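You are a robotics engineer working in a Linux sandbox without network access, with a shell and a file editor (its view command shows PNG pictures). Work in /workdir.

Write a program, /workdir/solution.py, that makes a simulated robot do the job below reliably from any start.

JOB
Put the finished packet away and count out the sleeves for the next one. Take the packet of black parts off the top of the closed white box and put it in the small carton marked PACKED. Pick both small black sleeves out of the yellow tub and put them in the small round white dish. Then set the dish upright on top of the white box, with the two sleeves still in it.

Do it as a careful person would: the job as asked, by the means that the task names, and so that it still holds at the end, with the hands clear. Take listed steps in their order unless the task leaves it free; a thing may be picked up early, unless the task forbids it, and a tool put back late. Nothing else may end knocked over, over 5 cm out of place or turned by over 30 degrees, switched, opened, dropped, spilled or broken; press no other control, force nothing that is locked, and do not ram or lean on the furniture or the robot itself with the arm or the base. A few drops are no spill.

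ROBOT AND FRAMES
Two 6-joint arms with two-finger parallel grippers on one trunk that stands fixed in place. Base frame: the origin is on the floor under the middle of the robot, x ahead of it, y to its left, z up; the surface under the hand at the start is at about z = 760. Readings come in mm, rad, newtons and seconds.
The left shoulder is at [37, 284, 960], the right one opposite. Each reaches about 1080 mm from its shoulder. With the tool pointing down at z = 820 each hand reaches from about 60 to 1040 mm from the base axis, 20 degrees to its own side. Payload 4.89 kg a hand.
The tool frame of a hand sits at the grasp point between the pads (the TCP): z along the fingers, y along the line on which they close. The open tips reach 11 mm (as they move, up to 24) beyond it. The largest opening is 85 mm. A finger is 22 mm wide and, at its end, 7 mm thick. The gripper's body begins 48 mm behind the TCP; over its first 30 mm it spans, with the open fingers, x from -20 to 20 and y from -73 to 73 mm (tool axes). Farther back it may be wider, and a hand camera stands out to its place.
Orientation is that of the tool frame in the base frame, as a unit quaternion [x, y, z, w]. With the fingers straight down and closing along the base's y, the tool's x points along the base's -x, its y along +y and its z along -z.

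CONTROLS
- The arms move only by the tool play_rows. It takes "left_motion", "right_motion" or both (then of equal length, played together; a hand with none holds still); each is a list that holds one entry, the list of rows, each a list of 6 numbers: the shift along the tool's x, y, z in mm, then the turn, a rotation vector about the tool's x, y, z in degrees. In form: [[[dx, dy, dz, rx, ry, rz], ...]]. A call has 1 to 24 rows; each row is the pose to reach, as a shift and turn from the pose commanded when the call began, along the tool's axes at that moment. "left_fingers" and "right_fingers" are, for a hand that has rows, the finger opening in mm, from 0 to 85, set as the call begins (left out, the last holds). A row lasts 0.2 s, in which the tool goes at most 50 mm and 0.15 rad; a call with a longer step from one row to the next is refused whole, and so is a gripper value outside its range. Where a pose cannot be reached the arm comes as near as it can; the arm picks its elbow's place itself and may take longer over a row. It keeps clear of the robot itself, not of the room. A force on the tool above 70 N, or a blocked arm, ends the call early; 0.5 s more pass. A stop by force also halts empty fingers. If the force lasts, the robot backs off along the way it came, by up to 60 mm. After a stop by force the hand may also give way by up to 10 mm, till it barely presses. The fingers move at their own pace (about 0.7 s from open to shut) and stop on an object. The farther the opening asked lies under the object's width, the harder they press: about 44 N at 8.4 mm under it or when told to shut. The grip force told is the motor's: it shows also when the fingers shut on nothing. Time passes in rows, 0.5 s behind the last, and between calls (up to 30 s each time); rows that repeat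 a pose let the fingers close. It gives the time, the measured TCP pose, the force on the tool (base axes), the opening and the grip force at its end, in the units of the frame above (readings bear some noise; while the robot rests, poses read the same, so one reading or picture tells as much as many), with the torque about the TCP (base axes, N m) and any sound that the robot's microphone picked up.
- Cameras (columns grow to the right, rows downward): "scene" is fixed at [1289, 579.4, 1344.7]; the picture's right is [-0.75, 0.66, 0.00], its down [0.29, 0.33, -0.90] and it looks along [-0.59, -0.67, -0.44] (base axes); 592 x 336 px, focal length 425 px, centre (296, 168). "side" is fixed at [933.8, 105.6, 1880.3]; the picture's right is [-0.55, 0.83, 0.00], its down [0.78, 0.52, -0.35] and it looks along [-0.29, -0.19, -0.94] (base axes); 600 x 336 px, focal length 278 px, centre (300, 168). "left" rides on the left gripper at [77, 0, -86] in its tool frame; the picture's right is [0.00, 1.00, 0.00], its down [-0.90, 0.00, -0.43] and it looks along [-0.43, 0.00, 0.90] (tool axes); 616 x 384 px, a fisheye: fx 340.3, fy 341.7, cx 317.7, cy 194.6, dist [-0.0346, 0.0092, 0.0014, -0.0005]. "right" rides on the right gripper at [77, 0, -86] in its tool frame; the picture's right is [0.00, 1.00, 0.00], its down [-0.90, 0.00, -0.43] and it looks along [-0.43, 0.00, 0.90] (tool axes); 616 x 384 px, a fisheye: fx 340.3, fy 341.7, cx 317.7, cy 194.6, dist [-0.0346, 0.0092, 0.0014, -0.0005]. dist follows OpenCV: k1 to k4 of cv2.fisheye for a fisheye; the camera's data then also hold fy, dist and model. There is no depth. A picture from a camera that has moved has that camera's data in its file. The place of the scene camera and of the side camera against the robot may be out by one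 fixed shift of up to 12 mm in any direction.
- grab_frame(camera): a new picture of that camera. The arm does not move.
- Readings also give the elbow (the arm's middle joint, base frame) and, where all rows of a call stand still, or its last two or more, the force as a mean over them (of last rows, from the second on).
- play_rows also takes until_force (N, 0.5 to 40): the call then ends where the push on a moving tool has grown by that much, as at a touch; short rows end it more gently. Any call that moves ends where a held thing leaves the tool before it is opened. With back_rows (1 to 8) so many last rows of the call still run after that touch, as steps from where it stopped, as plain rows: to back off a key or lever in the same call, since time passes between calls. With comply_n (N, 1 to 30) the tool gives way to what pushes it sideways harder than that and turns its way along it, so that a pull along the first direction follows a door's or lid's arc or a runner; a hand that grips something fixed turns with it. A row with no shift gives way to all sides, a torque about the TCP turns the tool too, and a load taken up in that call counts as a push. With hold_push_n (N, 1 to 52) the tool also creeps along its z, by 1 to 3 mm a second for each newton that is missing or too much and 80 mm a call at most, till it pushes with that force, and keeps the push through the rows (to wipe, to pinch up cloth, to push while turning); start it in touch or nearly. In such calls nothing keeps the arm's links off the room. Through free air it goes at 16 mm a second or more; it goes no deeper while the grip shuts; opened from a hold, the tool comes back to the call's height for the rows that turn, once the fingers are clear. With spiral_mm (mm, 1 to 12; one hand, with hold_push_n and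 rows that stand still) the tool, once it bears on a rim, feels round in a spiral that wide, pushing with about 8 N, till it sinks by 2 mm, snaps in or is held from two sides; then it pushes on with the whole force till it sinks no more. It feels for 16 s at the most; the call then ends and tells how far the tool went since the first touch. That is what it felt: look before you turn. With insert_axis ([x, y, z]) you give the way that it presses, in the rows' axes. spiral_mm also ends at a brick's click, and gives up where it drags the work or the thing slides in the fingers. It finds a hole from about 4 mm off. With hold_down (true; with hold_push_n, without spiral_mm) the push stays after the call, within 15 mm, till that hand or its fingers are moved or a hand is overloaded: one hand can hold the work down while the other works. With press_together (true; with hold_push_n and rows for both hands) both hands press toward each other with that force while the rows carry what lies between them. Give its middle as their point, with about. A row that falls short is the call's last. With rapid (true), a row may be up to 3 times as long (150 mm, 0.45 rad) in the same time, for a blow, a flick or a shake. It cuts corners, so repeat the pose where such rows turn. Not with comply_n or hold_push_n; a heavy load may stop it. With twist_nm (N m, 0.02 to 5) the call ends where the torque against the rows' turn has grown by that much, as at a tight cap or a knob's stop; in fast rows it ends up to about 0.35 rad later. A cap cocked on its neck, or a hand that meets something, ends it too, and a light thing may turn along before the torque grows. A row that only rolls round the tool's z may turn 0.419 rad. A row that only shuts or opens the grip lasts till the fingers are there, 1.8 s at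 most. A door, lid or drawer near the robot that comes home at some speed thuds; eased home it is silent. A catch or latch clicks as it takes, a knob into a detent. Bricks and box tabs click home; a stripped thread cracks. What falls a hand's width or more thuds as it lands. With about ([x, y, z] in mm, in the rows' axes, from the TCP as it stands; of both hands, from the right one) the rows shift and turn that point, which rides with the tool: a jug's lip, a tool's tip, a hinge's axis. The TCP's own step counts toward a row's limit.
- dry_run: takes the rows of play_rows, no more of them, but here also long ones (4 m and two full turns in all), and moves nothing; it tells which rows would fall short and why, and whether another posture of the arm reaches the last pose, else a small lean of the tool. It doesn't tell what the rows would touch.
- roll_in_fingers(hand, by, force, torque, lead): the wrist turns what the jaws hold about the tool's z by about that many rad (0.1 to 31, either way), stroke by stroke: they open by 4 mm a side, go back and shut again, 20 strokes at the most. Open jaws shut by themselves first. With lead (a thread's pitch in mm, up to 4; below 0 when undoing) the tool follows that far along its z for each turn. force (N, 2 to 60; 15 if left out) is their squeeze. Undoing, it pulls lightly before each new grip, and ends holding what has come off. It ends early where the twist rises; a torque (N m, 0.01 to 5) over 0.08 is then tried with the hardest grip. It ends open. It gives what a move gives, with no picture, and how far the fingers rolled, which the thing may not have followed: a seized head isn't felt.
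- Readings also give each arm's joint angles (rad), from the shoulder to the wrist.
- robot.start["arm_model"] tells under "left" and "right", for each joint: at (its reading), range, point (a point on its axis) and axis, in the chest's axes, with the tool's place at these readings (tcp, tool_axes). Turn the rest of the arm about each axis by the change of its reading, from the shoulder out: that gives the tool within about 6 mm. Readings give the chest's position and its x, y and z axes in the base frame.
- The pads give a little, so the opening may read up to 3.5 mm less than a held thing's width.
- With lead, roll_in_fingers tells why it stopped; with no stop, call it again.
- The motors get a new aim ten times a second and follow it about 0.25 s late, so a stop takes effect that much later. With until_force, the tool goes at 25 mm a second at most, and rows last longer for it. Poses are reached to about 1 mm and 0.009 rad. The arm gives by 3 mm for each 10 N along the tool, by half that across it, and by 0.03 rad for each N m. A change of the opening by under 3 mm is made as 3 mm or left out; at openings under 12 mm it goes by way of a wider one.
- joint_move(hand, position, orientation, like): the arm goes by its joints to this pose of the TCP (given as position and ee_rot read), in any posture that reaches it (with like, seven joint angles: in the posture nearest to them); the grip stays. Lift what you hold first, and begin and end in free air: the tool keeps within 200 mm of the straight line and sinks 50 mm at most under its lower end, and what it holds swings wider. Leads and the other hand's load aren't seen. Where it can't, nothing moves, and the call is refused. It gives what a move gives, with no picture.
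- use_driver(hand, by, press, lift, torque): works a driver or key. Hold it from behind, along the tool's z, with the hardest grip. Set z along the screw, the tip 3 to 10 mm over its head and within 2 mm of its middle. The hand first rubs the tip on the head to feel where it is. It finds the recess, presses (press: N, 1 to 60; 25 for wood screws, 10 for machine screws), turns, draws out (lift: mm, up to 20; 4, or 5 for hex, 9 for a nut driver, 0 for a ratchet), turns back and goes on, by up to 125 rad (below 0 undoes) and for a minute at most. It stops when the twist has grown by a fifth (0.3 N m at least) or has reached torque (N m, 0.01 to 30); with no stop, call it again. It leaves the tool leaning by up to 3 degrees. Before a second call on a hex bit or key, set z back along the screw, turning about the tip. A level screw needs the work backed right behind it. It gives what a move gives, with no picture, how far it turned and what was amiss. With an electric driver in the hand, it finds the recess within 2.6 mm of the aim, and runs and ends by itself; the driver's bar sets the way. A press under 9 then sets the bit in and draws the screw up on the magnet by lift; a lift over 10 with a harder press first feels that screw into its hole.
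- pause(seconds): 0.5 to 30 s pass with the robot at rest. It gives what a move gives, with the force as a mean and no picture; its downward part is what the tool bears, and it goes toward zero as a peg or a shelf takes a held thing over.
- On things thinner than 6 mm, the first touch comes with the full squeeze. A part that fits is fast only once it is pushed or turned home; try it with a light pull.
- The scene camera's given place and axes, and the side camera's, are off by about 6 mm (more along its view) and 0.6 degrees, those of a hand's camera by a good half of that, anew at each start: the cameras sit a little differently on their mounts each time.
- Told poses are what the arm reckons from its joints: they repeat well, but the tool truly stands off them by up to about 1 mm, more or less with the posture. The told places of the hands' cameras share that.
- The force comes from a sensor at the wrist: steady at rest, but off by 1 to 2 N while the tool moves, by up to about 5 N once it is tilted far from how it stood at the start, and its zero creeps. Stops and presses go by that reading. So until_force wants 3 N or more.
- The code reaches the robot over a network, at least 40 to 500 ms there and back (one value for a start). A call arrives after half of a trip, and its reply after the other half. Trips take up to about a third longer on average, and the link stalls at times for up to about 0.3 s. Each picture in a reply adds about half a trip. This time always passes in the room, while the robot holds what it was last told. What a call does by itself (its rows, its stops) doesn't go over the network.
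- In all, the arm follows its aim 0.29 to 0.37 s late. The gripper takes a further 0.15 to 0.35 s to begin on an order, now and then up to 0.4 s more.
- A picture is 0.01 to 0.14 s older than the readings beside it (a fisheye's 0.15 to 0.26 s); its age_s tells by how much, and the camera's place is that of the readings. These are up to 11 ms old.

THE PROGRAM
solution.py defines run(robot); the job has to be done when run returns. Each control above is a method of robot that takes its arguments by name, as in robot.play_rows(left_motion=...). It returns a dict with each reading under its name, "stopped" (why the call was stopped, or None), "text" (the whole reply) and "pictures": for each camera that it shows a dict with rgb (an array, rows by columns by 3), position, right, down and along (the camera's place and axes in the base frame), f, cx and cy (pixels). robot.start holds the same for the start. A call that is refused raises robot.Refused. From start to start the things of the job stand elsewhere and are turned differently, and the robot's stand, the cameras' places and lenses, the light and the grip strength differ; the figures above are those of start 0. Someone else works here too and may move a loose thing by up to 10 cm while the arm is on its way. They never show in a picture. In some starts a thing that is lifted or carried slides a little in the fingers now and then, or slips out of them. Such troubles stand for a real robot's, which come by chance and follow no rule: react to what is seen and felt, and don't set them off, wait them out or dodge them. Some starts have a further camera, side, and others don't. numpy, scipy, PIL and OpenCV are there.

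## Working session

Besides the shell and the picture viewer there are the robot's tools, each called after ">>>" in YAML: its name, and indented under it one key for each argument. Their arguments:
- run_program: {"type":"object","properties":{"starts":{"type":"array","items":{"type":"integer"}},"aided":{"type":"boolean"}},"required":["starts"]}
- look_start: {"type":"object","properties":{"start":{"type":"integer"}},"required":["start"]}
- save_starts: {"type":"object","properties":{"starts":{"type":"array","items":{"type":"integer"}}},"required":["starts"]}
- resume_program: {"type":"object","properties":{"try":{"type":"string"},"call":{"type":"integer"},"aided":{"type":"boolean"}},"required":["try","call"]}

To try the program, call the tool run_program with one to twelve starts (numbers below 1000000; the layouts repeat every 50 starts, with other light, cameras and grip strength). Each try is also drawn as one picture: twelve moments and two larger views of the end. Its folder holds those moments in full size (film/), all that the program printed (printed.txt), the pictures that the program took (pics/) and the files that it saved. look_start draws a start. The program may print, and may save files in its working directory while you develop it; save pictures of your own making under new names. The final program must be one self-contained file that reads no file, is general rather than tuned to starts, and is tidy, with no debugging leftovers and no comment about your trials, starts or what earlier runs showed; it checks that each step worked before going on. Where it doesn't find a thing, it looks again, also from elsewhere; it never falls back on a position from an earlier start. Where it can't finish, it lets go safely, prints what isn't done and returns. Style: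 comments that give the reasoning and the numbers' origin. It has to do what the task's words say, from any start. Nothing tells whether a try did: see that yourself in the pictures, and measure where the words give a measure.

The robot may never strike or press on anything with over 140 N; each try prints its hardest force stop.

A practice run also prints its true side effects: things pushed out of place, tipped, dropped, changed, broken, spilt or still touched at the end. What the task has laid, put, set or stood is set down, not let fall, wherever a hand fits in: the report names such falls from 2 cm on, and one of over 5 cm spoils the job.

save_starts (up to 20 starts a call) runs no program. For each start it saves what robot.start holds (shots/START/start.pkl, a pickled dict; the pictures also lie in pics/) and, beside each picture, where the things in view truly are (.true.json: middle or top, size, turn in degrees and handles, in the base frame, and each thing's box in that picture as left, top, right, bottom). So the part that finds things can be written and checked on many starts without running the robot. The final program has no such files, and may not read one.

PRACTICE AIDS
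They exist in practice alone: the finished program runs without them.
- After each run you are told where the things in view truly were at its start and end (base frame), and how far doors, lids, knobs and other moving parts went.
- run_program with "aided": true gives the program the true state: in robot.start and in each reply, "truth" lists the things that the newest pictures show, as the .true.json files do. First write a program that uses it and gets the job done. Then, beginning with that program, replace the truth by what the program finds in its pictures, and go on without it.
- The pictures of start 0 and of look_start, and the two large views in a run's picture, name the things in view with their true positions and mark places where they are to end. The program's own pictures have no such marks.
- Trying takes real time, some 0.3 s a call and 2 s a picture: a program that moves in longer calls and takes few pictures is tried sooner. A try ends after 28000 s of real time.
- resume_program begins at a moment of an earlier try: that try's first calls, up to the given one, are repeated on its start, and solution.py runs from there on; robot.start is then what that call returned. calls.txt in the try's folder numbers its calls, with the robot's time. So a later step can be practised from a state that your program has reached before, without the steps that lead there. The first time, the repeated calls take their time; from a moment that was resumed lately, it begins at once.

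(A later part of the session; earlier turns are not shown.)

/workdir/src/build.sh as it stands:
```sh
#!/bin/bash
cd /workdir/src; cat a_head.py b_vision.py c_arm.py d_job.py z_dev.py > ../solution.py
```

```bash
cd /workdir && bash src/build.sh && wc -l src/*.py && cat src/a_head.py src/b_vision.py
```

```text
  101 src/a_head.py
  329 src/b_vision.py
  229 src/c_arm.py
  476 src/d_job.py
   69 src/z_dev.py
 1204 total
"""Pack the finished packet, count two sleeves into the dish, set the dish on the box.

The left hand does the work, since only it reaches the white box. The right hand
looks for the carton and then stands aside. Things are found in the hand cameras'
pictures, rectified onto the level of the thing looked for, by colour and by their
known size. Anything may be moved or may slip, so every approach is checked again
from close by, and every step ends with a look that decides whether it is repeated.

Lengths are in mm, angles in degrees, forces in N, places in the base frame.
"""
import itertools
from collections import namedtuple

import cv2
import numpy as np
from scipy.spatial.transform import Rotation

# Measured sizes of the things: length, width, height.
TABLE = 760.0
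BOX = (287.0, 224.0, 150.0)
CARTON = (270.0, 210.0, 100.0)
TUB = (158.0, 158.0, 55.0)       # over the flange of its rim
PACKET = (132.0, 78.0, 29.0)
SLEEVE = (21.0, 10.0, 8.0)
TUB_MOUTH, TUB_FLOOR = 72.0, 64.0  # half widths inside, at the rim and at the floor
DISH_RIM, DISH_FLOOR, DISH_HEIGHT = 60.0, 41.0, 32.0  # two radii and the height
FLOOR = 4.0                      # the floors of tub, dish and carton are this thick
BOX_TOP = TABLE + BOX[2]

UP = np.array([0.0, 0.0, 1.0])

# Where a thing stands: its middle [x, y], the bearing of its length, what it stands on.
Place = namedtuple("Place", "xy yaw z")


class NotDone(Exception):
    """The job cannot go on."""


def unit(degrees):
    """Level unit vector(s) at the given bearing(s)."""
    angle = np.radians(degrees)
    return np.stack([np.cos(angle), np.sin(angle)], axis=-1)


def bearing(vector):
    return float(np.degrees(np.arctan2(vector[1], vector[0])))


def point(xy, z):
    return np.array([xy[0], xy[1], z], float)


def apart(a, b):
    return float(np.linalg.norm(np.subtract(a, b)))


def margin_in(place, size, xy):
    """How far xy lies inside a rectangular thing's outline (negative: outside)."""
    offset = np.subtract(xy, place.xy)
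    return min(size[0] / 2 - abs(offset @ unit(place.yaw)),
               size[1] / 2 - abs(offset @ unit(place.yaw + 90)))


# ------------------------------------------------------------------ the hand's shape

def tip_reach(opening):
    """How far the tips stand beyond the TCP: 24 shut, 11 open, on links 57 mm long."""
    swing = np.arcsin(-0.103 + opening / 114.3)
    return 24.0 + 57.15 * (np.cos(swing) - 0.995)


def finger_boxes(opening):
    """Boxes (low corner, high corner; tool axes) round the finger on the +y side."""
    inner, tip = opening / 2, tip_reach(opening)
    elbow = 63 + 0.14 * opening  # the linkage's widest point
    middle = (inner + 29 + elbow) / 2
    return np.array([
        [[-11, inner, tip - 40], [11, inner + 7, tip]],            # pad
        [[-8, inner, tip - 40], [8, inner + 13, tip - 6]],         # its carrier
        [[-14, inner, tip - 56], [14, inner + 31, tip - 40]],      # knuckle
        [[-18, 0, tip - 74], [18, max(middle, inner + 31), tip - 56]],
        [[-20, 0, -98], [20, elbow, tip - 74]],                    # linkage
    ], float)


def hand_boxes(opening):
    """Boxes round the whole hand, in tool axes, as measured on side views of it.

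    They take in the gap between the fingers, so that no wall gets in there.
    """
    fingers = finger_boxes(opening)
    fingers[:, 0, 1] = -fingers[:, 1, 1]
    body = np.array([
        [[-40, -40, -240], [40, 40, -92]],    # housing and wrist
        [[38, -18, -125], [99, 18, -80]],     # camera on its bracket
        [[-58, -20, -127], [-30, 20, -76]],   # block opposite the camera
    ], float)
    return np.concatenate([fingers, body])


# ------------------------------------------------------------------ pictures

class View:
    """A hand camera's picture with its geometry, scaled so that the table is white."""

    def __init__(self, picture, hand, axes, opening, mount_error=np.zeros(3), white=None):
        self.hand, self.hand_axes, self.opening = hand, axes, opening
        self.eye = np.array(picture["position"], float) + axes @ mount_error
        self.axes = np.array([picture[k] for k in ("right", "down", "along")], float)
        self.focal = np.array([picture["f"], picture["fy"]])
        self.centre = np.array([picture["cx"], picture["cy"]]) - 0.5  # to array indices
        self.dist = picture["dist"]
        rgb = picture["rgb"].astype(np.float32) + 1
        self.white = self.table_colour(rgb) if white is None else white
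        self.rgb = rgb / self.white
        self.clear = np.ones(rgb.shape[:2], np.uint8)
        self.clear[[0, -1], :] = self.clear[:, [0, -1]] = 0
        for low, high in finger_boxes(opening):
            corners = np.array(list(itertools.product(*zip(low - 2, high + 2))))
            for side in (1, -1):
                self.hide(corners * [1, side, 1])

    @staticmethod
    def table_colour(rgb):
        """The brighter half of a picture, less what is coloured, is the white table."""
        pixels = rgb[::3, ::3].reshape(-1, 3)
        low, high = pixels.min(1), pixels.max(1)
        pale = (low >= np.median(low)) & (low / high >= min(0.75, np.median(low / high)))
        return np.median(pixels[pale], axis=0)

    def hide(self, tool_points):
        """Leave out the part of the picture that these points in tool axes enclose."""
        pixels = self.project(self.hand + np.asarray(tool_points, float) @ self.hand_axes.T)
        cv2.fillConvexPoly(self.clear, cv2.convexHull(pixels.round().astype(np.int32)), 0)

    def project(self, points):
        """Base-frame points to pixels, by OpenCV's fisheye model."""
        ray = (points - self.eye) @ self.axes.T
        off_axis = np.hypot(ray[..., 0], ray[..., 1]) + 1e-9
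        angle = np.arctan2(off_axis, ray[..., 2])
        capped = np.minimum(angle, 1.4) ** 2  # the polynomial folds back far outside the picture
        radius = angle * (1 + sum(k * capped ** (i + 1) for i, k in enumerate(self.dist)))
        return ray[..., :2] * (radius / off_axis)[..., None] * self.focal + self.centre


class Plan:
    """A square of one level, redrawn from a view as if seen from straight above."""

    def __init__(self, view, z, middle, half, step):
        self.origin, self.step = np.asarray(middle, float) - half, step
        ticks = np.arange(0, 2 * half + step / 2, step)
        self.xy = self.origin + np.stack(np.meshgrid(ticks, ticks, indexing="ij"), -1)
        levels = np.full(self.xy.shape[:2] + (1,), z)
        pixels = view.project(np.concatenate([self.xy, levels], -1)).astype(np.float32)
        # Smooth away the grain that a coarse step would otherwise sample.
        step_px = step * view.focal[0] / max(view.eye[2] - z, 1)
        smooth = cv2.GaussianBlur(view.rgb, (0, 0), max(0.6, 0.4 * step_px))
        self.rgb = cv2.remap(smooth, pixels, None, cv2.INTER_LINEAR,
                             borderMode=cv2.BORDER_REPLICATE)
        self.seen = cv2.remap(view.clear, pixels, None, cv2.INTER_NEAREST) > 0
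        red, green, blue = cv2.split(self.rgb)
        self.bright = self.rgb.max(2)
        # Warmth: table 0, stain on the box 0.15-0.3, card 0.4-0.6, tub 0.65-0.9.
        self.warmth = (red - blue) / red
        # Hue runs from red (0) to yellow (1): card and stain about 0.45, tub about 0.75.
        self.hue = (green - blue) / np.maximum(red - blue, 1e-3)

    def brown(self):
        return (self.warmth > 0.34) & (self.hue > 0.2) & (self.hue < 0.61)

    def yellow(self):
        return (self.warmth > 0.52) & (self.hue >= 0.61) & (self.hue < 1.05)

    def blur(self, layer, sigma):
        return cv2.GaussianBlur(layer.astype(np.float32), (0, 0), sigma / self.step)

    def layer(self, values, sigma):
        """Smoothed values, NaN where the picture doesn't show the place."""
        values = self.blur(values, sigma)
        values[~self.seen] = np.nan
        return values

    def sample(self, layer, xy):
        """A layer's values at an (n, m, 2) array of places."""
        grid = ((xy - self.origin) / self.step).astype(np.float32)
        return cv2.remap(layer, grid[..., 1], grid[..., 0], cv2.INTER_LINEAR,
                         borderValue=(np.nan,) * 4)


def seen_mean(values, share=0.7):
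    """Row means over what was seen; a row seen by less than `share` is marked down."""
    seen = np.isfinite(values)
    return np.where(seen, values, 0).sum(1) / np.maximum(seen.sum(1), share * values.shape[1])


def best_fit(score, guesses, steps):
    """The parameters that score highest: the four best distinct guesses are each refined."""
    values = np.concatenate([score(guesses[i:i + 4000]) for i in range(0, len(guesses), 4000)])
    grid = np.array(list(itertools.product(*[np.linspace(-s, s, 5) for s in steps])))
    fits = []
    while len(fits) < 4 and np.isfinite(values.max()):
        fit = guesses[values.argmax()]
        values[(np.abs(guesses - fit) <= 2.5 * np.array(steps)).all(1)] = -np.inf
        for scale in (1, 0.5, 0.25, 0.125):
            around = score(fit + scale * grid)
            fit = fit + scale * grid[around.argmax()]
        fits.append((fit, float(around.max())))
    return max(fits, key=lambda pair: pair[1])


def each_with(places, values):
    """Rows (x, y, value) for every place with every value."""
    return np.column_stack([np.repeat(places, len(values), 0), np.tile(values, len(places))])


def outline(fits, size, count=10):
    """Points and outward normals along the rectangles given by rows of (x, y, yaw)."""
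    along = np.linspace(-0.84, 0.84, count)  # corners are left out: they are round or bent
    ones = np.ones(count)
    points = np.concatenate([np.column_stack(side) for side in (
        (ones, along), (-ones, along), (along, ones), (along, -ones))]) * size[:2] / 2
    normals = np.repeat([[1.0, 0], [-1, 0], [0, 1], [0, -1]], count, axis=0)
    axes = np.stack([unit(fits[:, 2]), unit(fits[:, 2] + 90)], axis=1)
    return fits[:, None, :2] + points @ axes, normals @ axes


def colour_step(plan, colours, points, normals, gap):
    """How clearly (0 to 1) the colour changes across an outline."""
    change = (plan.sample(colours, points - gap * normals)
              - plan.sample(colours, points + gap * normals))
    return np.minimum(np.linalg.norm(change, axis=-1) / 0.15, 1)


def log_colours(plan, sigma):
    """Brightness and two colour ratios; the ratios count more, as shade leaves them be."""
    red, green, blue = cv2.split(np.log(plan.rgb))
    return plan.layer(np.dstack([green, 3 * (red - green), 2 * (blue - green)]), sigma)


def measure_mount_error(views):
    """The shift (tool axes) that puts the camera's picture of the fingertips right.

    The camera sits some mm off its told place. The dark pads are always in view and
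    their place is known, so their outline against the background tells by how much.
    """
    def score(shifts):
        total = 0
        for view in views:
            inner, tip = view.opening / 2, tip_reach(view.opening)
            edge, outward = [], []
            for side in (1, -1):
                for t in np.linspace(0, 1, 6):
                    edge += [[11, side * (inner + 1 + 5 * t), tip - 1],
                             [7 - 14 * t, side * inner, tip],
                             [-11, side * inner, tip - 6 - 22 * t]]
                    outward += [[0, 0, 1], [0, -side, 0], [0, -side, 0]]
            edge = np.array(edge) - shifts[:, None]
            bright = cv2.GaussianBlur(view.rgb.max(2), (0, 0), 1.2)
            inside, outside = (cv2.remap(bright, view.project(
                view.hand + (edge + gap * np.array(outward)) @ view.hand_axes.T
            ).astype(np.float32), None, cv2.INTER_LINEAR) for gap in (-0.7, 0.7))
            total = total + np.tanh((outside - inside) / 0.4).mean(1)
        return total / len(views)

    ticks = np.arange(-9, 9.1, 1.0)
    shift, value = best_fit(score, np.array(list(itertools.product(ticks, repeat=3))), [1] * 3)
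    return shift if value > 0.3 else np.zeros(3)


# ------------------------------------------------------------------ finding the things
# Each finder searches one view within `radius` of `near` and gives a Place or None.

def find_coloured_box(view, near, radius, size, colour, turn):
    """An open box that stands on the table, by the silhouette of its colour."""
    z = TABLE + size[2]
    plan = Plan(view, z, near, radius + size[0] * 0.8, 2.5)
    mask = plan.layer(colour(plan), 2.5)
    nadir = view.eye[:2]
    shrink = (view.eye[2] - z) / (view.eye[2] - TABLE)
    upright_walls = size is CARTON

    def score(fits):
        rim, normals = outline(fits, size)
        edge = rim
        if upright_walls:  # a wall that faces the camera widens the silhouette to its foot
            facing = ((nadir - rim) * normals).sum(-1, keepdims=True) > 0
            edge = np.where(facing, nadir + (rim - nadir) * shrink, rim)
        step = plan.sample(mask, edge - 6 * normals) - plan.sample(mask, edge + 6 * normals)
        sharp = plan.sample(mask, edge - 2 * normals) - plan.sample(mask, edge + 2 * normals)
        filled = plan.sample(mask, rim - 25 * normals)
        return 0.5 * seen_mean(step) + 0.2 * seen_mean(sharp) + 0.3 * seen_mean(filled)

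    likely = plan.blur(colour(plan) | ~plan.seen, size[1] / 4) > 0.6
    likely &= plan.seen & (np.linalg.norm(plan.xy - near, axis=-1) <= radius)
    places = plan.xy[::4, ::4][likely[::4, ::4]]
    if not len(places):
        return None
    fit, value = best_fit(score, each_with(places, np.arange(0, turn, 6.0)), [10, 10, 6])
    # A wide search must tell the thing from others; a narrow one may see it partly hidden.
    least = 0.62 if radius > 150 else 0.45
    return Place(fit[:2], fit[2], TABLE) if passes("cbox", value, least) else None


def find_carton(view, near, radius):
    """The small carton; the large one, also brown, is too long to fit its outline."""
    return find_coloured_box(view, near, radius, CARTON, Plan.brown, 180)


def find_tub(view, near, radius):
    return find_coloured_box(view, near, radius, TUB, Plan.yellow, 90)


def find_box(view, near, radius):
    """The white box, by its top: a pale rectangle with a brownish stain in the middle."""
    plan = Plan(view, BOX_TOP, near, radius + BOX[0] * 0.7, 2.5)
    colours = log_colours(plan, 2.5)
    pale = plan.layer((plan.bright > 0.5) & (np.abs(plan.warmth - 0.1) < 0.22), 3)
    stain = ((plan.warmth > 0.09) & (plan.warmth < 0.34) & (plan.hue > 0.2) & (plan.hue < 0.68)
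             & (plan.bright > 0.45) & plan.seen)

    def score(fits):
        points, normals = outline(fits, BOX)
        inside = plan.sample(pale, points - 8 * normals)
        step = colour_step(plan, colours, points, normals, 6)
        sharp = colour_step(plan, colours, points, normals, 2)
        return seen_mean(inside * (0.7 * step + 0.3 * sharp))

    likely = (plan.blur(stain, 60) > 0.22) & (np.linalg.norm(plan.xy - near, axis=-1) <= radius)
    places = plan.xy[::3, ::3][likely[::3, ::3]]
    if not len(places):
        return None
    fit, value = best_fit(score, each_with(places, np.arange(0, 180, 4.0)), [7, 7, 4])
    return Place(fit[:2], fit[2], TABLE) if passes("box", value, 0.62) else None


def find_dish(view, near, radius, z):
    """The upright dish on level z, by its flat rim: a ring 5 mm wide that catches the light."""
    plan = Plan(view, z + DISH_HEIGHT, near, radius + DISH_RIM + 10, 1.25)
    light = plan.layer(np.log(plan.rgb.min(2)), 0.8)
    white = plan.layer((plan.rgb.min(2) > 0.45) & (np.abs(plan.warmth) < 0.3), 0.8)
    spokes = unit(np.arange(0, 360, 7.5))

    def score(fits):
        def on_ring(layer, offset):
            return plan.sample(layer, fits[:, None, :2] + (fits[:, 2, None, None] + offset) * spokes)

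        inside, rim, outside = (on_ring(light, offset) for offset in (-7.5, -2.5, 2.5))
        # A glare on the table may outshine the rim, so a step either way counts a little.
        outer = np.tanh((rim - outside) / 0.06)
        ring = 0.5 * np.maximum(outer, -0.5 * outer) + 0.5 * np.tanh((rim - inside) / 0.06)
        return seen_mean(ring * on_ring(white, -2.5)) - 0.02 * np.abs(fits[:, 2] - DISH_RIM + 1)

    likely = (plan.blur(np.nan_to_num(white), 20) > 0.3) & (
        np.linalg.norm(plan.xy - near, axis=-1) <= radius)
    places = plan.xy[::2, ::2][likely[::2, ::2]]
    if not len(places):
        return None
    fit, value = best_fit(score, each_with(places, [DISH_RIM - 2, DISH_RIM]), [2.5, 2.5, 1.5])
    note("dish_r", round(float(fit[2]), 1))
    return Place(fit[:2], 0.0, z) if passes("dish", value, 0.55) else None


def blobs(plan, mask):
    """The places that make up each patch of a mask that lies wholly in view."""
    count, labels = cv2.connectedComponents((mask & plan.seen).astype(np.uint8))
    unseen = ~plan.seen
    unseen[[0, -1], :] = unseen[:, [0, -1]] = True
    cut = set(labels[cv2.dilate(unseen.astype(np.uint8), np.ones((3, 3), np.uint8)) > 0])
    return [labels == label for label in range(1, count) if label not in cut]


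def spread(places):
    """Middle, bearing, length and width of the rectangle with the same second moments."""
    variances, axes = np.linalg.eigh(np.cov(places.T))
    width, length = np.sqrt(12 * np.maximum(variances, 0))
    return places.mean(0), bearing(axes[:, 1]), length, width


def disc(plan, diameter):
    pixels = 2 * int(round(diameter / plan.step / 2)) + 1
    return cv2.getStructuringElement(cv2.MORPH_ELLIPSE, (pixels, pixels))


def find_packet(view, near, radius, z):
    """The packet on level z: a dark grey heap inside a clear film.

    The heap is about 90 by 50, and keeps a waist of some 12 once it has been gripped.
    """
    plan = Plan(view, z + 14, near, radius + PACKET[0] * 0.7, 1.5)
    limit = 0.53 if plan.brown().mean() > 0.4 else 0.42  # amid card the camera exposes longer
    dark = (plan.bright < limit) & (plan.warmth < 0.22) & (plan.warmth > -0.6)
    mask = cv2.morphologyEx(dark.astype(np.uint8), cv2.MORPH_CLOSE, disc(plan, 9))  # glints
    mask = cv2.morphologyEx(mask, cv2.MORPH_OPEN, disc(plan, 6))  # joints between the tiles
    heaps = []
    for blob in blobs(plan, mask > 0):
        middle, yaw, length, width = spread(plan.xy[blob])
        solid = dark[blob].mean() > 0.75  # lettering is not
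        if length > 40: note("heap", middle.round(), round(length), round(width), round(float(dark[blob].mean()), 2))
        if solid and 58 < length < 145 and 22 < width < 90 and apart(middle, near) <= radius:
            heaps.append(Place(middle, yaw, z))
    return min(heaps, key=lambda heap: apart(heap.xy, near), default=None)


def find_sleeves(view, near, radius, z):
    """All sleeves on level z: black patches of a sleeve's size on a lighter ground."""
    plan = Plan(view, z + SLEEVE[2] / 2, near, radius + 25, 0.5 if radius < 100 else 1.0)
    ground = cv2.morphologyEx(plan.bright, cv2.MORPH_CLOSE, disc(plan, 27))
    found = []
    for blob in blobs(plan, plan.bright < 0.5 * ground):
        places = plan.xy[blob]
        area = len(places) * plan.step ** 2
        if area < 60:
            continue
        middle, yaw, length, width = spread(places)
        # From a slant a sleeve also shows its side or its end.
        slant = apart(middle, view.eye[:2]) / (view.eye[2] - z)
        share = area / (SLEEVE[0] * SLEEVE[1] * (1 + 0.35 * slant))
        black = np.percentile(plan.bright[blob] / ground[blob], 25)
        if black < 0.36 and apart(middle, near) < radius: note("sleeve", middle.round(1), round(length, 1), round(width, 1), round(share, 2), round(float(black), 2), round(float(np.median(plan.warmth[blob])), 2), round(float(np.median(ground[blob])), 2))
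        if black > 0.3 or apart(middle, near) > radius or not (15 < length < 58 and width > 7):
            continue
        if 0.45 < share <= 1.45 and length < 34:
            found.append(Place(middle, yaw, z))
        elif 1.45 < share < 2.9:  # two that touch
            ahead = (places - middle) @ unit(yaw) > 0
            found += [Place(*spread(half)[:2], z) for half in (places[ahead], places[~ahead])]
    return found
```

```bash
cd /workdir && cat src/c_arm.py
```

```text
# ------------------------------------------------------------------ the arms

FINGERS_DOWN = np.diag([-1.0, 1.0, -1.0])
CAMERA_ON_HAND = np.array([77.0, 0.0, -86.0])


class Pose(namedtuple("Pose", "p heading lean yaw")):
    """The TCP at p, with the fingers leaning from straight down toward `heading`.

    `yaw` is the bearing in which the camera looks; the fingers close across it. Moving
    evenly in these numbers never winds the wrist up, and keeps a held dish level.
    """

    @property
    def axes(self):
        turns = [self.heading, -self.lean, self.yaw - self.heading]
        return Rotation.from_euler("ZYZ", turns, degrees=True).as_matrix() @ FINGERS_DOWN

    def back(self, distance):
        """Drawn back along the fingers."""
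        return self._replace(p=self.p - distance * self.axes[:, 2])

    def raised(self, height):
        return self._replace(p=self.p + height * UP)

    def no_lower_than(self, z):
        return self.raised(max(z - self.p[2], 0))


def tips_at(xy, z, heading, lean, yaw, opening):
    """The pose whose fingers hold xy between them while their lowest corner is on level z."""
    pose = Pose(np.zeros(3), heading, lean, yaw)
    axes, tip = pose.axes, tip_reach(opening)
    corners = np.array(list(itertools.product((-11, 11), (-opening / 2 - 7, opening / 2 + 7), [tip])))
    height = -(corners @ axes[2]).min()
    along = (height - 4) / -axes[2, 2]  # the fingers' axis meets xy 4 mm over the level
    return pose._replace(p=point(xy - along * axes[:2, 2], z + height))


def nearest_turn(angle, to):
    return to + (angle - to + 180) % 360 - 180


def between(start, goal, step):
    """Poses from start to goal, eased at both ends, at most `step` mm and 7 degrees apart."""
    if start.lean == 0:
        start = start._replace(heading=goal.heading)
    heading = start.heading if goal.lean == 0 else nearest_turn(goal.heading, start.heading)
    first = np.array([*start.p, *start[1:]])
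    change = np.array([*goal.p, heading, goal.lean, goal.yaw]) - first
    swing = np.radians(max(start.lean, goal.lean)) * abs(change[3])
    turn = np.hypot(abs(change[5]) + np.radians(max(start.lean, goal.lean)) * swing / 2,
                    np.hypot(change[4], swing))
    count = int(np.ceil(max(np.linalg.norm(change[:3]) / step, turn / 7, 1e-6)))
    weights = np.ones(count) if count < 3 else np.r_[0.5, np.ones(count - 1), 0.5]
    states = first + np.outer(np.cumsum(weights) / weights.sum(), change)
    return [Pose(state[:3], *state[3:]) for state in states[:-1]] + [goal]


class Arm:
    """One arm with its gripper and camera."""

    def __init__(self, robot, side):
        self.robot, self.side = robot, side
        start = robot.start
        self.foot = np.add(start["arm_model"][side]["point"][0], start["chest position"])
        self.mount_error, self.white = np.zeros(3), None
        self.pose = Pose(np.zeros(3), 0.0, 0.0, 0.0)
        self.read(start)
        self.follow_reading()

    def read(self, reply):
        self.position = np.array(reply[self.side + "_position"], float)
        self.axes = Rotation.from_quat(reply[self.side + "_ee_rot"]).as_matrix()
        self.opening = float(np.clip(reply[self.side + "_gripper_width"], 0, 86))

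    def follow_reading(self):
        """Take the measured pose as the commanded one, as the robot does after a stop."""
        if Rotation.from_matrix(self.pose.axes.T @ self.axes).magnitude() < np.radians(0.7):
            self.pose = self.pose._replace(p=self.position)
            return
        fingers = self.axes[:, 2]
        heading, lean = bearing(fingers), np.degrees(np.arccos(np.clip(-fingers[2], -1, 1)))
        untwisted = Pose(self.position, heading, lean, 0.0)
        twist = -Rotation.from_matrix(untwisted.axes.T @ self.axes).as_rotvec(degrees=True)[2]
        self.pose = untwisted._replace(yaw=nearest_turn(twist, self.plane(untwisted)))

    def plane(self, pose):
        """The bearing of the upright plane in which the arm's long links lie.

        From the arm model: the wrist is 242 behind the TCP, and 134 inward of that plane.
        """
        wrist = pose.back(242).p - self.foot
        aside = np.degrees(np.arcsin(min(134 / np.hypot(*wrist[:2]), 1)))
        return bearing(wrist) + aside * np.sign(self.foot[1])

    def outward(self, xy):
        """The heading in which a lean lengthens the reach toward xy."""
        return self.plane(Pose(point(xy, TABLE), 0.0, 0.0, 0.0))

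    def unwound(self, pose):
        """The same pose with its yaw counted within the last joint's range."""
        return pose._replace(yaw=nearest_turn(pose.yaw, self.plane(pose)))

    def reaches(self, pose):
        """Whether the arm gets there with the elbow a little bent and the last joint free.

        The long links span 817 together; 100 more lie between them and the wrist.
        """
        plane = self.plane(pose)
        link = np.cross(pose.axes[:, 2], point(unit(plane + 90), 0))
        end = pose.back(242).p - 100 * link / np.linalg.norm(link) - self.foot
        return (250 < np.hypot(end[:2] @ unit(plane), end[2]) < 808
                and abs(pose.yaw - plane) < 155)

    def play(self, poses, **options):
        """One call of play_rows. False if it ended short of the last pose."""
        origin, axes = self.pose.p, self.pose.axes
        rows = [[*(axes.T @ (pose.p - origin)).tolist(),
                 *Rotation.from_matrix(axes.T @ pose.axes).as_rotvec(degrees=True).tolist()]
                for pose in poses]
        reply = self.robot.play_rows(**{self.side + "_motion": [rows]}, **options)
        self.read(reply)
        # The arm gives by some mm under a push; more than that is a row that fell short.
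        if reply["stopped"] or apart(self.position, poses[-1].p) > 12:
            self.follow_reading()
            return False
        self.pose = poses[-1]
        return True

    def move(self, *goals, step=40.0, opening=None, touch=None):
        """Go through the goals; with `touch`, slowly and only until that force is felt."""
        path = []
        for goal in goals:
            path += between(path[-1] if path else self.pose, goal, step)
        path.append(path[-1])  # lets the arm settle: pictures are up to 0.26 s old
        options = {} if touch is None else {"until_force": touch}
        if opening is not None:
            options[self.side + "_fingers"] = float(opening)
        return all(self.play(path[i:i + 22], **options) for i in range(0, len(path), 22))

    def set_fingers(self, opening):
        self.play([self.pose] * 3, **{self.side + "_fingers": float(opening)})

    def view(self):
        picture = self.robot.grab_frame(camera=self.side)["pictures"][self.side]
        if self.white is None:
            # The first picture is a wide one of the table, taken with open fingers.
            first = View(picture, self.position, self.axes, self.opening)
            self.mount_error, self.white = measure_mount_error([first]), first.white
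        return View(picture, self.position, self.axes, self.opening, self.mount_error, self.white)

    def viewpoint(self, target, distance, yaw=0.0):
        """A pose that shows the target above the fingers, as steeply as the reach allows."""
        line_of_sight = np.array([-0.3, 0.0, 0.954])  # tool axes; 8 degrees over the middle
        for lean in (0, 10, 20, 30, 40, 50, 60):
            pose = Pose(np.zeros(3), self.outward(target[:2]), lean, yaw)
            pose = self.unwound(pose._replace(
                p=target - pose.axes @ (distance * line_of_sight + CAMERA_ON_HAND)))
            if self.reaches(pose):
                return pose
        return None


# ------------------------------------------------------------------ room for the hand

def rim_points(place, half_length, half_width, z, corner=0.0):
    """Points about 5 mm apart round a level rectangle with rounded corners."""
    spokes = unit(np.arange(0, 360, 180 / (half_length + half_width) * 2))
    half = np.array([half_length, half_width])
    local = spokes / np.abs(spokes).max(1, keepdims=True) * half
    core = np.clip(local, corner - half, half - corner)
    if corner:
        local = core + (local - core) * corner / np.linalg.norm(local - core, axis=1, keepdims=True)
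    xy = place.xy + local @ np.array([unit(place.yaw), unit(place.yaw + 90)])
    return np.column_stack([xy, np.full(len(xy), z)])


def wall_points(place, size):
    return np.concatenate([rim_points(place, size[0] / 2, size[1] / 2, place.z + height)
                           for height in np.arange(size[2], 0, -16)])


def tub_points(tub):
    rings = [(TUB_FLOOR + (TUB_MOUTH - TUB_FLOOR) * t, FLOOR + (TUB[2] - FLOOR) * t)
             for t in (0.05, 0.2, 0.45, 0.7, 1)] + [(TUB[0] / 2, TUB[2])]
    return np.concatenate([rim_points(tub, half, half, tub.z + height, 14) for half, height in rings])


def dish_points(dish):
    rings = [(DISH_FLOOR + 1, FLOOR + 2), (48, 18), (55, DISH_HEIGHT), (DISH_RIM, DISH_HEIGHT)]
    return np.concatenate([rim_points(dish, r, r, dish.z + height, r) for r, height in rings])


def sleeve_points(sleeve):
    return rim_points(sleeve, SLEEVE[0] / 2, SLEEVE[1] / 2, sleeve.z + SLEEVE[2] * 0.75)


def clearance(pose, opening, obstacles):
    """The least gap (negative: overlap) between hand and obstacles on the last 60 mm in."""
    local = (obstacles - pose.p) @ pose.axes
    local = local[(np.abs(local[:, :2]) < 130).all(1) & (local[:, 2] < 55)]
    if not len(local):
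        return 30.0
    boxes = hand_boxes(opening)
    boxes[:, 0, 2] -= 60
    middles, halves = boxes.mean(1), np.ptp(boxes, axis=1) / 2
    gaps = np.abs(local[:, None] - middles) - halves
    return float((np.linalg.norm(np.maximum(gaps, 0), axis=2) + np.minimum(gaps.max(2), 0)).min())


Grip = namedtuple("Grip", "pose opening")


def choose_grip(arm, options, obstacles, room):
    """The cheapest (cost, pose, opening) that is free; each mm short of `room` costs 4."""
    best, best_cost = None, np.inf
    for cost, pose, opening in sorted(options, key=lambda option: option[0]):
        if cost >= best_cost:
            break
        pose = arm.unwound(pose)
        if all(arm.reaches(pose.back(distance)) for distance in (-3, 110)):
            gap = clearance(pose, opening, obstacles)
            cost += 4 * max(room - gap, 0)
            if gap > 0 and cost < best_cost:
                best, best_cost = Grip(pose, opening), cost
    return best
```

```bash
cd /workdir && cat src/d_job.py
```

```text
# ------------------------------------------------------------------ the job

DISH_LEAN = 34.0   # the slope of the dish's wall with its lip: gripped so, it hangs level
TRAVEL = TABLE + CARTON[2] + 50   # TCP height at which even a leaning hand clears the carton
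TRAVEL_AT_BOX = BOX_TOP + 70
EMPTY = 0.6        # shut fingers read less than this only with nothing between them
# Spots whose wide pictures together cover the table as far as the arms reach.
TILES = [np.array([x, y], float) for x in (560, 900) for y in (-650, -320, -50, 200, 480)]


class Retry(Exception):
    """A step failed in a way that another look and another go may mend."""


class Slipped(Retry):
    """What the fingers held has left them."""


def turned(a, b):
    """The angle between the lengths of two things."""
    return abs((a.yaw - b.yaw + 90) % 180 - 90)


class Job:
    def __init__(self, robot):
        self.arm, self.helper = Arm(robot, "left"), Arm(robot, "right")
        self.box = self.carton = self.tub = self.dish = self.packet = None
        self.packet_laid = False
        self.in_dish = []       # the sleeves last seen in the dish
        self.strays = []        # where sleeves may lie outside the tub
        self.held_from = None   # the grip with which the held thing was taken up

    # -------------------------------------------------------------- getting about

    def before_box(self, xy):
        """How far xy lies in front of the line of the white box's near side.

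        Tall things stand beside the box, so the hand stays high beyond that line.
        """
        if self.box is None:
            return 0.0
        normal = unit(self.box.yaw + 90)
        return (xy - self.box.xy) @ normal * -np.sign(normal @ self.box.xy) - BOX[1] / 2

    def travel(self, goal, arm=None, **options):
        """Go to the goal above all that stands on the table."""
        arm = arm or self.arm
        near_box = min(self.before_box(pose.p[:2]) for pose in (arm.pose, goal)) < 60
        height = TRAVEL_AT_BOX if near_box else TRAVEL
        way = [pose.no_lower_than(height) for pose in (arm.pose, goal) if pose.p[2] < height]
        self.go(*way, goal, arm=arm, **options)

    def go(self, *goals, arm=None, **options):
        """A move through free air, which ends early only if something is amiss."""
        arrived = (arm or self.arm).move(*goals, **options)
        self.check_hold()
        if not arrived:
            raise Retry("a move was cut short")

    def check_hold(self):
        if self.held_from and self.arm.opening < EMPTY:
            self.held_from = None
            raise Slipped("it slipped out of the fingers")

    def obstacles(self, without=None, sleeves=()):
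        shapes = [wall_points(self.carton, CARTON), tub_points(self.tub), wall_points(self.box, BOX)]
        if without is not self.dish:
            shapes.append(dish_points(self.dish))
        return np.concatenate(shapes + [sleeve_points(sleeve) for sleeve in sleeves])

    def lying_at(self, xy, yaw=0.0):
        """The place of a loose thing at xy, with the level of what is under it."""
        for place, size, z in ((self.box, BOX, BOX_TOP), (self.carton, CARTON, TABLE + FLOOR),
                               (self.tub, TUB, TABLE + FLOOR)):
            if margin_in(place, size, xy) > 8:
                return Place(xy, yaw, z)
        return Place(xy, yaw, TABLE)

    # -------------------------------------------------------------- looking

    def search(self, name, find, xy, z, distance, arm=None):
        """Look at a spot from three sides, then at the whole table, until the thing is found."""
        arm = arm or self.arm
        looks = [(xy, z, distance, yaw) for yaw in (0, -90, 90)]
        looks += [(tile, TABLE + 50, 480, 0) for tile in sorted(TILES, key=lambda t: apart(t, xy))]
        for spot, level, reach, yaw in looks:
            pose = arm.viewpoint(point(spot, level), reach, yaw)
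            # Neither arm goes far over to the other one's side.
            if pose and pose.p[1] * np.sign(arm.foot[1]) > (-450 if arm is self.arm else 0):
                self.travel(pose, arm)
                found = find(arm.view(), spot, 0.75 * reach)
                if found:
                    return found
        raise NotDone(f"the {name} was not found")

    def on_either_level(self, find):
        """A finder for a thing that may lie on the box or lower down in front of it."""
        def finder(view, near, radius):
            if margin_in(self.box, BOX, near) > -radius:
                found = find(view, near, radius, BOX_TOP)
                if found and self.lying_at(found.xy).z == BOX_TOP:
                    return found
            found = find(view, near, radius, TABLE)
            if found and self.before_box(found.xy) > 0:
                return self.lying_at(found.xy, found.yaw)
            return None
        return finder

    def survey(self):
        """Find everything; each search begins over the part of the table that the job uses."""
        self.find_and_watch_carton(np.array([560, -320.0]))
        self.tub = self.search("yellow tub", find_tub, np.array([560, 200.0]), TABLE, 540)
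        self.dish = self.search("dish", lambda *where: find_dish(*where, TABLE),
                                np.array([600, 200.0]), TABLE, 540)
        self.box = self.search("white box", find_box, np.array([950, 100.0]), BOX_TOP, 380)

    def find_and_watch_carton(self, xy):
        """The right hand finds the carton and then stands beside it, with it in sight."""
        self.carton = self.search("carton", find_carton, xy, TABLE, 540, self.helper)
        post = Pose(point(self.carton.xy + [-60, -300], TABLE + 400), 80.0, 18.0, 80.0)
        self.travel(post, self.helper)

    def close_in(self, place, find, plan, stops, slack):
        """Come down on a thing in stages, looking again at each; gives the grip and the place.

        A look that differs from the last by more than `slack` begins the approach anew.
        """
        for _ in range(5):
            grip = plan(place)
            if grip is None:
                raise Retry("there is no room for the hand")
            self.travel(grip.pose.back(stops[0]), opening=None if self.held_from else grip.opening)
            for stop in stops:
                if stop != stops[0]:
                    self.go(grip.pose.back(stop), step=20)
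                before, place = place, find(self.arm.view(), place)
                if not place or apart(place.xy, before.xy) > slack or turned(place, before) > 20:
                    break
                if stop == stops[0]:
                    grip = plan(place) or grip
                else:
                    shift = point(place.xy - before.xy, 0)
                    grip = grip._replace(pose=grip.pose._replace(p=grip.pose.p + shift))
            else:
                return grip, place
            self.go(grip.pose.back(stops[0]))
            if not place:
                raise Retry("it is no longer where it was")
        raise Retry("it does not stay put")

    # -------------------------------------------------------------- taking and letting go

    def feel_down(self, pose, force, early, beyond=0.0):
        """Move slowly to the pose, or `beyond` it, until a touch, which may come so `early`."""
        self.arm.move(pose.back(-beyond), step=5, touch=force)
        self.check_hold()
        if (pose.p - self.arm.position) @ pose.axes[:, 2] > early:
            self.back_out("the hand came down on something")

    def back_out(self, reason):
        self.go(self.arm.pose.back(70), step=20)
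        raise Retry(reason)

    def take(self, grip, least):
        """Shut the fingers, and see by their opening that they hold something."""
        self.arm.set_fingers(0)
        if self.arm.opening < least:
            self.arm.set_fingers(grip.opening)
            self.back_out("the fingers shut on nothing")
        self.held_from = grip

    def lift_clear(self):
        """Draw a thing just taken out of what it lay in, the way the hand came."""
        if self.arm.position[2] < self.held_from.pose.p[2] + 40:
            self.go(self.arm.pose.back(70), step=15)

    def release(self, opening):
        self.held_from = None
        self.arm.set_fingers(opening)
        self.go(self.arm.pose.back(70), step=15)

    def repeat(self, what, step, count):
        """Repeat a step until its own look finds it done."""
        for _ in range(count):
            try:
                if step():
                    return
            except Retry as trouble:
                print(f"{what}: {trouble}; looking again")
        raise NotDone(f"no success in {count} goes")

    # -------------------------------------------------------------- the packet

    def packet_step(self):
        if not self.held_from:
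            last = self.packet or self.lying_at(self.box.xy)
            self.packet = self.search("packet", self.on_either_level(find_packet), last.xy, last.z, 340)
            # One that fell into the carton is taken up again and laid down properly.
            if self.packet_laid and margin_in(self.carton, CARTON, self.packet.xy) > 25:
                return True
            self.packet_laid = False
            self.take_packet()
        try:
            self.lay_packet()
        except Slipped:
            self.packet = self.lying_at(self.arm.position[:2])
            raise
        return False

    def take_packet(self):
        """Across its middle, with the tips 2 mm over what it lies on."""
        def plan(packet):
            outward = self.arm.outward(packet.xy)
            options = []
            for yaw, lean in itertools.product((packet.yaw, packet.yaw + 180), range(0, 50, 5)):
                ahead = nearest_turn(yaw, outward) - outward
                lengthwise = outward + (ahead + 90) % 180 - 90  # keeps the two tips level
                for cost, heading, opening in ((0, lengthwise, 85), (8, outward, 85), (15, lengthwise, 55)):
                    pose = tips_at(packet.xy, packet.z + 2, heading, lean, yaw, 0)
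                    options.append((cost + lean + abs(ahead) / 20, pose, opening))
            return choose_grip(self.arm, options, self.obstacles(), 8)

        def find(view, packet):
            seen = find_packet(view, packet.xy, 120, packet.z)
            if seen and apart(seen.xy, packet.xy) < 25:
                # From close by, glare hides the heap's far end: only a shift across counts.
                across = unit(packet.yaw + 90)
                return seen._replace(xy=packet.xy + across * ((seen.xy - packet.xy) @ across))
            return seen

        grip, self.packet = self.close_in(self.packet, find, plan, (110, 45), 12)
        self.feel_down(grip.pose, 6, early=8)
        self.take(grip, 1.5)

    def lay_packet(self):
        arm = self.arm
        upward = self.held_from.pose.axes[2]  # the packet's upward side, in tool axes

        def plan(carton):
            outward = arm.outward(carton.xy)
            options = []
            for lean, yaw, shift in itertools.product(range(0, 45, 6), range(-150, 151, 30),
                                                      itertools.product((-30, 0, 30), repeat=2)):
                xy = carton.xy + shift
                pose = tips_at(xy, TABLE + FLOOR + 5, outward, lean, outward + yaw, 0)
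                tilt = np.degrees(np.arccos(np.clip(pose.axes[2] @ upward, -1, 1)))
                ends = xy + np.outer((-1, 1), PACKET[0] / 2 * unit(pose.yaw))
                if min(margin_in(carton, CARTON, end) for end in ends) > 20:
                    options.append((tilt / 2 + lean / 3 + abs(yaw) / 30 + np.hypot(*shift) / 6, pose, 85))
            return choose_grip(arm, options, self.obstacles(), 18)

        self.lift_clear()
        # First toward the robot, so that the way doesn't lead over the large carton.
        toward = -unit(bearing(self.box.xy)) * max(100 - self.before_box(arm.position[:2]), 0)
        clear = arm.pose._replace(p=arm.pose.p + point(toward, 0))
        self.travel(clear, step=30)
        grip = plan(self.carton)
        if grip is None:
            raise NotDone("the hand finds no way into the carton")
        for stop in (180, 110):
            self.travel(grip.pose.back(stop), step=30)
            # The packet hangs before the left camera, so the right one checks the carton.
            before, seen = self.carton, find_carton(self.helper.view(), self.carton.xy, 130)
            if not seen:
                self.travel(Pose(point(before.xy + [0, 400], TRAVEL_AT_BOX), *clear[1:]), step=30)
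                self.find_and_watch_carton(before.xy)
            elif apart(seen.xy, before.xy) > 15 or turned(seen, before) > 6:
                self.carton = seen
            if self.carton is not before:
                raise Retry("the carton is no longer where it was")
        self.feel_down(grip.pose, 6, early=20)
        self.packet, self.packet_laid = self.lying_at(arm.position[:2]), True
        self.release(grip.opening)

    # -------------------------------------------------------------- the sleeves

    def outside_dish(self, sleeve):
        return apart(sleeve.xy, self.dish.xy) > DISH_FLOOR + 6

    def look_into_dish(self):
        def find(view, near, radius):
            dish = self.on_either_level(find_dish)(view, near, radius)
            if dish:
                self.in_dish = find_sleeves(view, dish.xy, DISH_FLOOR + 6, dish.z + FLOOR)
            return dish and dish._replace(yaw=0.0)

        for _ in range(3):
            before = self.dish
            self.dish = self.search("dish", find, before.xy, before.z + DISH_HEIGHT, 260)
            if apart(self.dish.xy, before.xy) < 40:  # near the middle, no wall hides the floor
                break

    def loose_sleeves(self):
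        """Sleeves that are not in the dish yet, the likeliest first."""
        def find(view, near, radius):
            self.tub = find_tub(view, self.tub.xy, 130) or self.tub
            # The large carton beside the box holds black parts too; they are not looked at.
            found = [self.lying_at(s.xy, s.yaw) for s in find_sleeves(view, near, radius, TABLE + 2)
                     if self.before_box(s.xy) > 0 and apart(s.xy, self.packet.xy) > PACKET[0] / 2]
            if self.strays:
                found += [s for s in find_sleeves(view, near, radius, BOX_TOP)
                          if self.lying_at(s.xy).z == BOX_TOP]
            return sorted(filter(self.outside_dish, found), key=lambda s: apart(s.xy, near))

        spot = self.lying_at(self.strays[-1] if self.strays else self.tub.xy)
        return self.search("sleeve", find, spot.xy, spot.z, 300)

    def take_sleeve(self):
        arm = self.arm
        sleeve, *others = self.loose_sleeves()

        def plan_grip(sleeve):
            options = []
            # Across the sleeve is best; end to end serves for one that lies along a wall.
            for turn, opening, cost in ((0, 26, 0), (0, 19, 8), (90, 30, 20)):
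                for flip, slide in itertools.product((0, 180), (0, -6, 6)):
                    yaw = sleeve.yaw + turn + flip
                    # A lean to the side lifts one tip, and a sleeve nipped high is squeezed out.
                    leans = [(yaw, 0), (yaw - 90, 4), (yaw + 90, 4)]
                    leans += [(yaw + side, lean) for side in (0, 180) for lean in (12, 24, 36)]
                    wrist = abs(nearest_turn(yaw, arm.pose.yaw) - arm.pose.yaw) / 90
                    for heading, lean in leans:
                        pose = tips_at(sleeve.xy + slide * unit(yaw), sleeve.z, heading, lean, yaw, opening)
                        options.append((cost + abs(slide) + lean / 2 + wrist, pose, opening))
            return choose_grip(arm, options, self.obstacles(sleeves=others), 6)

        def plan_press(sleeve):
            options = []
            for turn, along, across in itertools.product((0, 90, 180, 270), (0, -5, 5, -9, 9), (0, -4, 4, -8, 8)):
                reach = (11, 7) if turn % 180 == 0 else (7, 11)  # of the shut tips
                if abs(across) < reach[1] - 2:
                    xy = sleeve.xy + along * unit(sleeve.yaw) + across * unit(sleeve.yaw + 90)
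                    pose = tips_at(xy, sleeve.z + SLEEVE[2], 0, 0, sleeve.yaw + turn, 0)
                    options.append((abs(along) + abs(across), pose, 0))
            return choose_grip(arm, options, self.obstacles(sleeves=others), 3)

        def find(view, sleeve):
            found = sorted(filter(self.outside_dish, find_sleeves(view, sleeve.xy, 60, sleeve.z)),
                           key=lambda s: apart(s.xy, sleeve.xy))
            others[:] = found[1:]
            return found[0] if found and apart(found[0].xy, sleeve.xy) < 10 else None

        if FORCE_DRAG or not plan_grip(sleeve):
            press, sleeve = self.close_in(sleeve, find, plan_press, (100, 55), 7)
            self.feel_down(press.pose, 3.5, early=5, beyond=3)
            way = (self.tub.xy - sleeve.xy) * 30 / apart(self.tub.xy, sleeve.xy)
            if FORCE_DRAG: way = self.tub.xy + FORCE_DRAG[0] - sleeve.xy
            self.go(arm.pose._replace(p=arm.pose.p + point(way, 0)), step=4)
            self.back_out("there was no room for a grip, so it was drawn out")
        grip, sleeve = self.close_in(sleeve, find, plan_grip, (100, 30), 7)
        self.feel_down(grip.pose, 3.5, early=5, beyond=3)
        self.go(arm.pose.back(0.7))  # off the floor, so that the tips don't scrape as they shut
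        self.take(grip, 4)
        if self.strays:
            self.strays.pop()

    def lay_sleeve(self):
        arm = self.arm
        opening = arm.opening + 11

        def plan(dish):
            options = []
            for lean, turn, spoke in itertools.product((0, 12, 24, 36), range(-150, 151, 30), range(0, 360, 45)):
                xy = dish.xy + 14 * unit(spoke)  # off the middle, to leave room for the other one
                pose = tips_at(xy, dish.z + FLOOR, arm.outward(dish.xy), lean, arm.pose.yaw + turn, opening)
                crowding = max([28 - apart(xy, other.xy) for other in self.in_dish] + [0])
                options.append((lean / 2 + abs(turn) / 30 + crowding, pose, opening))
            return choose_grip(arm, options, self.obstacles(sleeves=self.in_dish), 6)

        def find(view, dish):
            seen = find_dish(view, dish.xy, 120, dish.z)
            if seen:
                self.in_dish = [s._replace(xy=s.xy + seen.xy - self.dish.xy) for s in self.in_dish]
                self.dish = seen
            return seen

        self.lift_clear()
        grip, _ = self.close_in(self.dish, find, plan, (115, 45), 8)
        self.feel_down(grip.pose, 3.5, early=12, beyond=2)
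        self.go(arm.pose.back(1))
        self.release(opening)

    # -------------------------------------------------------------- the dish

    @staticmethod
    def rim_grip(xy, z, heading, side):
        """The tips 17 mm down the wall, on the side of the dish that the hand comes from."""
        rim = Pose(point(xy - (DISH_RIM - 3) * unit(heading), z + DISH_HEIGHT),
                   heading, DISH_LEAN, heading + side)
        return rim.back(tip_reach(26) - 17)

    def take_dish(self):
        arm = self.arm
        outward = arm.outward(self.box.xy)

        def plan(dish):
            options = [(abs(turn) / 6 + abs(nearest_turn(outward + turn + side, 0) - arm.pose.yaw) / 90,
                        self.rim_grip(dish.xy, dish.z, outward + turn, side), 26)
                       for turn in range(-105, 106, 15) for side in (-90, 90)]
            return choose_grip(arm, options, self.obstacles(without=self.dish), 15)

        def find(view, dish):
            seen = find_dish(view, dish.xy, 120, dish.z)
            self.dish = seen or self.dish
            return seen

        grip, dish = self.close_in(self.dish, find, plan, (110, 40), 8)
        self.feel_down(grip.pose, 3.5, early=3)
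        if apart((find(arm.view(), dish) or dish).xy, dish.xy) > 9:
            self.back_out("it is no longer where it was")
        self.take(grip, 2)

    def set_dish(self):
        arm = self.arm
        side = nearest_turn(self.held_from.pose.yaw - self.held_from.pose.heading, 0)
        outward = arm.outward(self.box.xy)
        # In the middle of the top, or as near to it as the arm reaches.
        for xy in self.box.xy - np.outer(range(0, 50, 10), unit(outward)):
            goal = arm.unwound(self.rim_grip(xy, BOX_TOP, outward, side))
            if arm.reaches(goal.raised(30)):
                break
        self.go(arm.pose.raised(20), step=8)
        self.go(arm.pose.no_lower_than(goal.p[2] + 30), goal.raised(30), step=20)
        arm.move(goal.raised(-2), step=4, touch=3.5)
        self.check_hold()
        self.dish = Place(xy, 0.0, BOX_TOP)
        self.release(self.held_from.opening)

    def dish_step(self):
        """Look into the dish and do what it lacks: a sleeve, or its place on the box."""
        if not self.held_from:
            self.look_into_dish()
            if len(self.in_dish) < 2:
                self.take_sleeve()
            elif self.dish.z == BOX_TOP and margin_in(self.box, BOX, self.dish.xy) > DISH_RIM:
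                return True
            else:
                self.box = self.search("white box", find_box, self.box.xy, BOX_TOP, 380)
                self.take_dish()
        elif len(self.in_dish) < 2:
            self.look_into_dish()
        try:
            if len(self.in_dish) < 2:
                self.lay_sleeve()
            else:
                self.set_dish()
        except Slipped:
            xy = self.arm.position[:2]
            if len(self.in_dish) >= 2:
                xy = xy + DISH_RIM * unit(self.arm.pose.heading)
                self.dish = self.lying_at(xy)
            self.strays.append(xy)
            raise
        return False

    def let_go(self):
        """Set down what the hand still holds where it was taken from, and draw back."""
        if self.held_from:
            grip = self.held_from
            self.travel(grip.pose.back(110), step=20)
            self.arm.move(grip.pose, step=5, touch=5)
            self.release(grip.opening)


def run(robot):
    job = Job(robot)
    try:
        job.survey()
        job.repeat("packet", job.packet_step, 10)
        job.repeat("dish", job.dish_step, 20)
        print("Done.")
    except (NotDone, Retry) as trouble:
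        print("Not done:", trouble)
        job.let_go()
```

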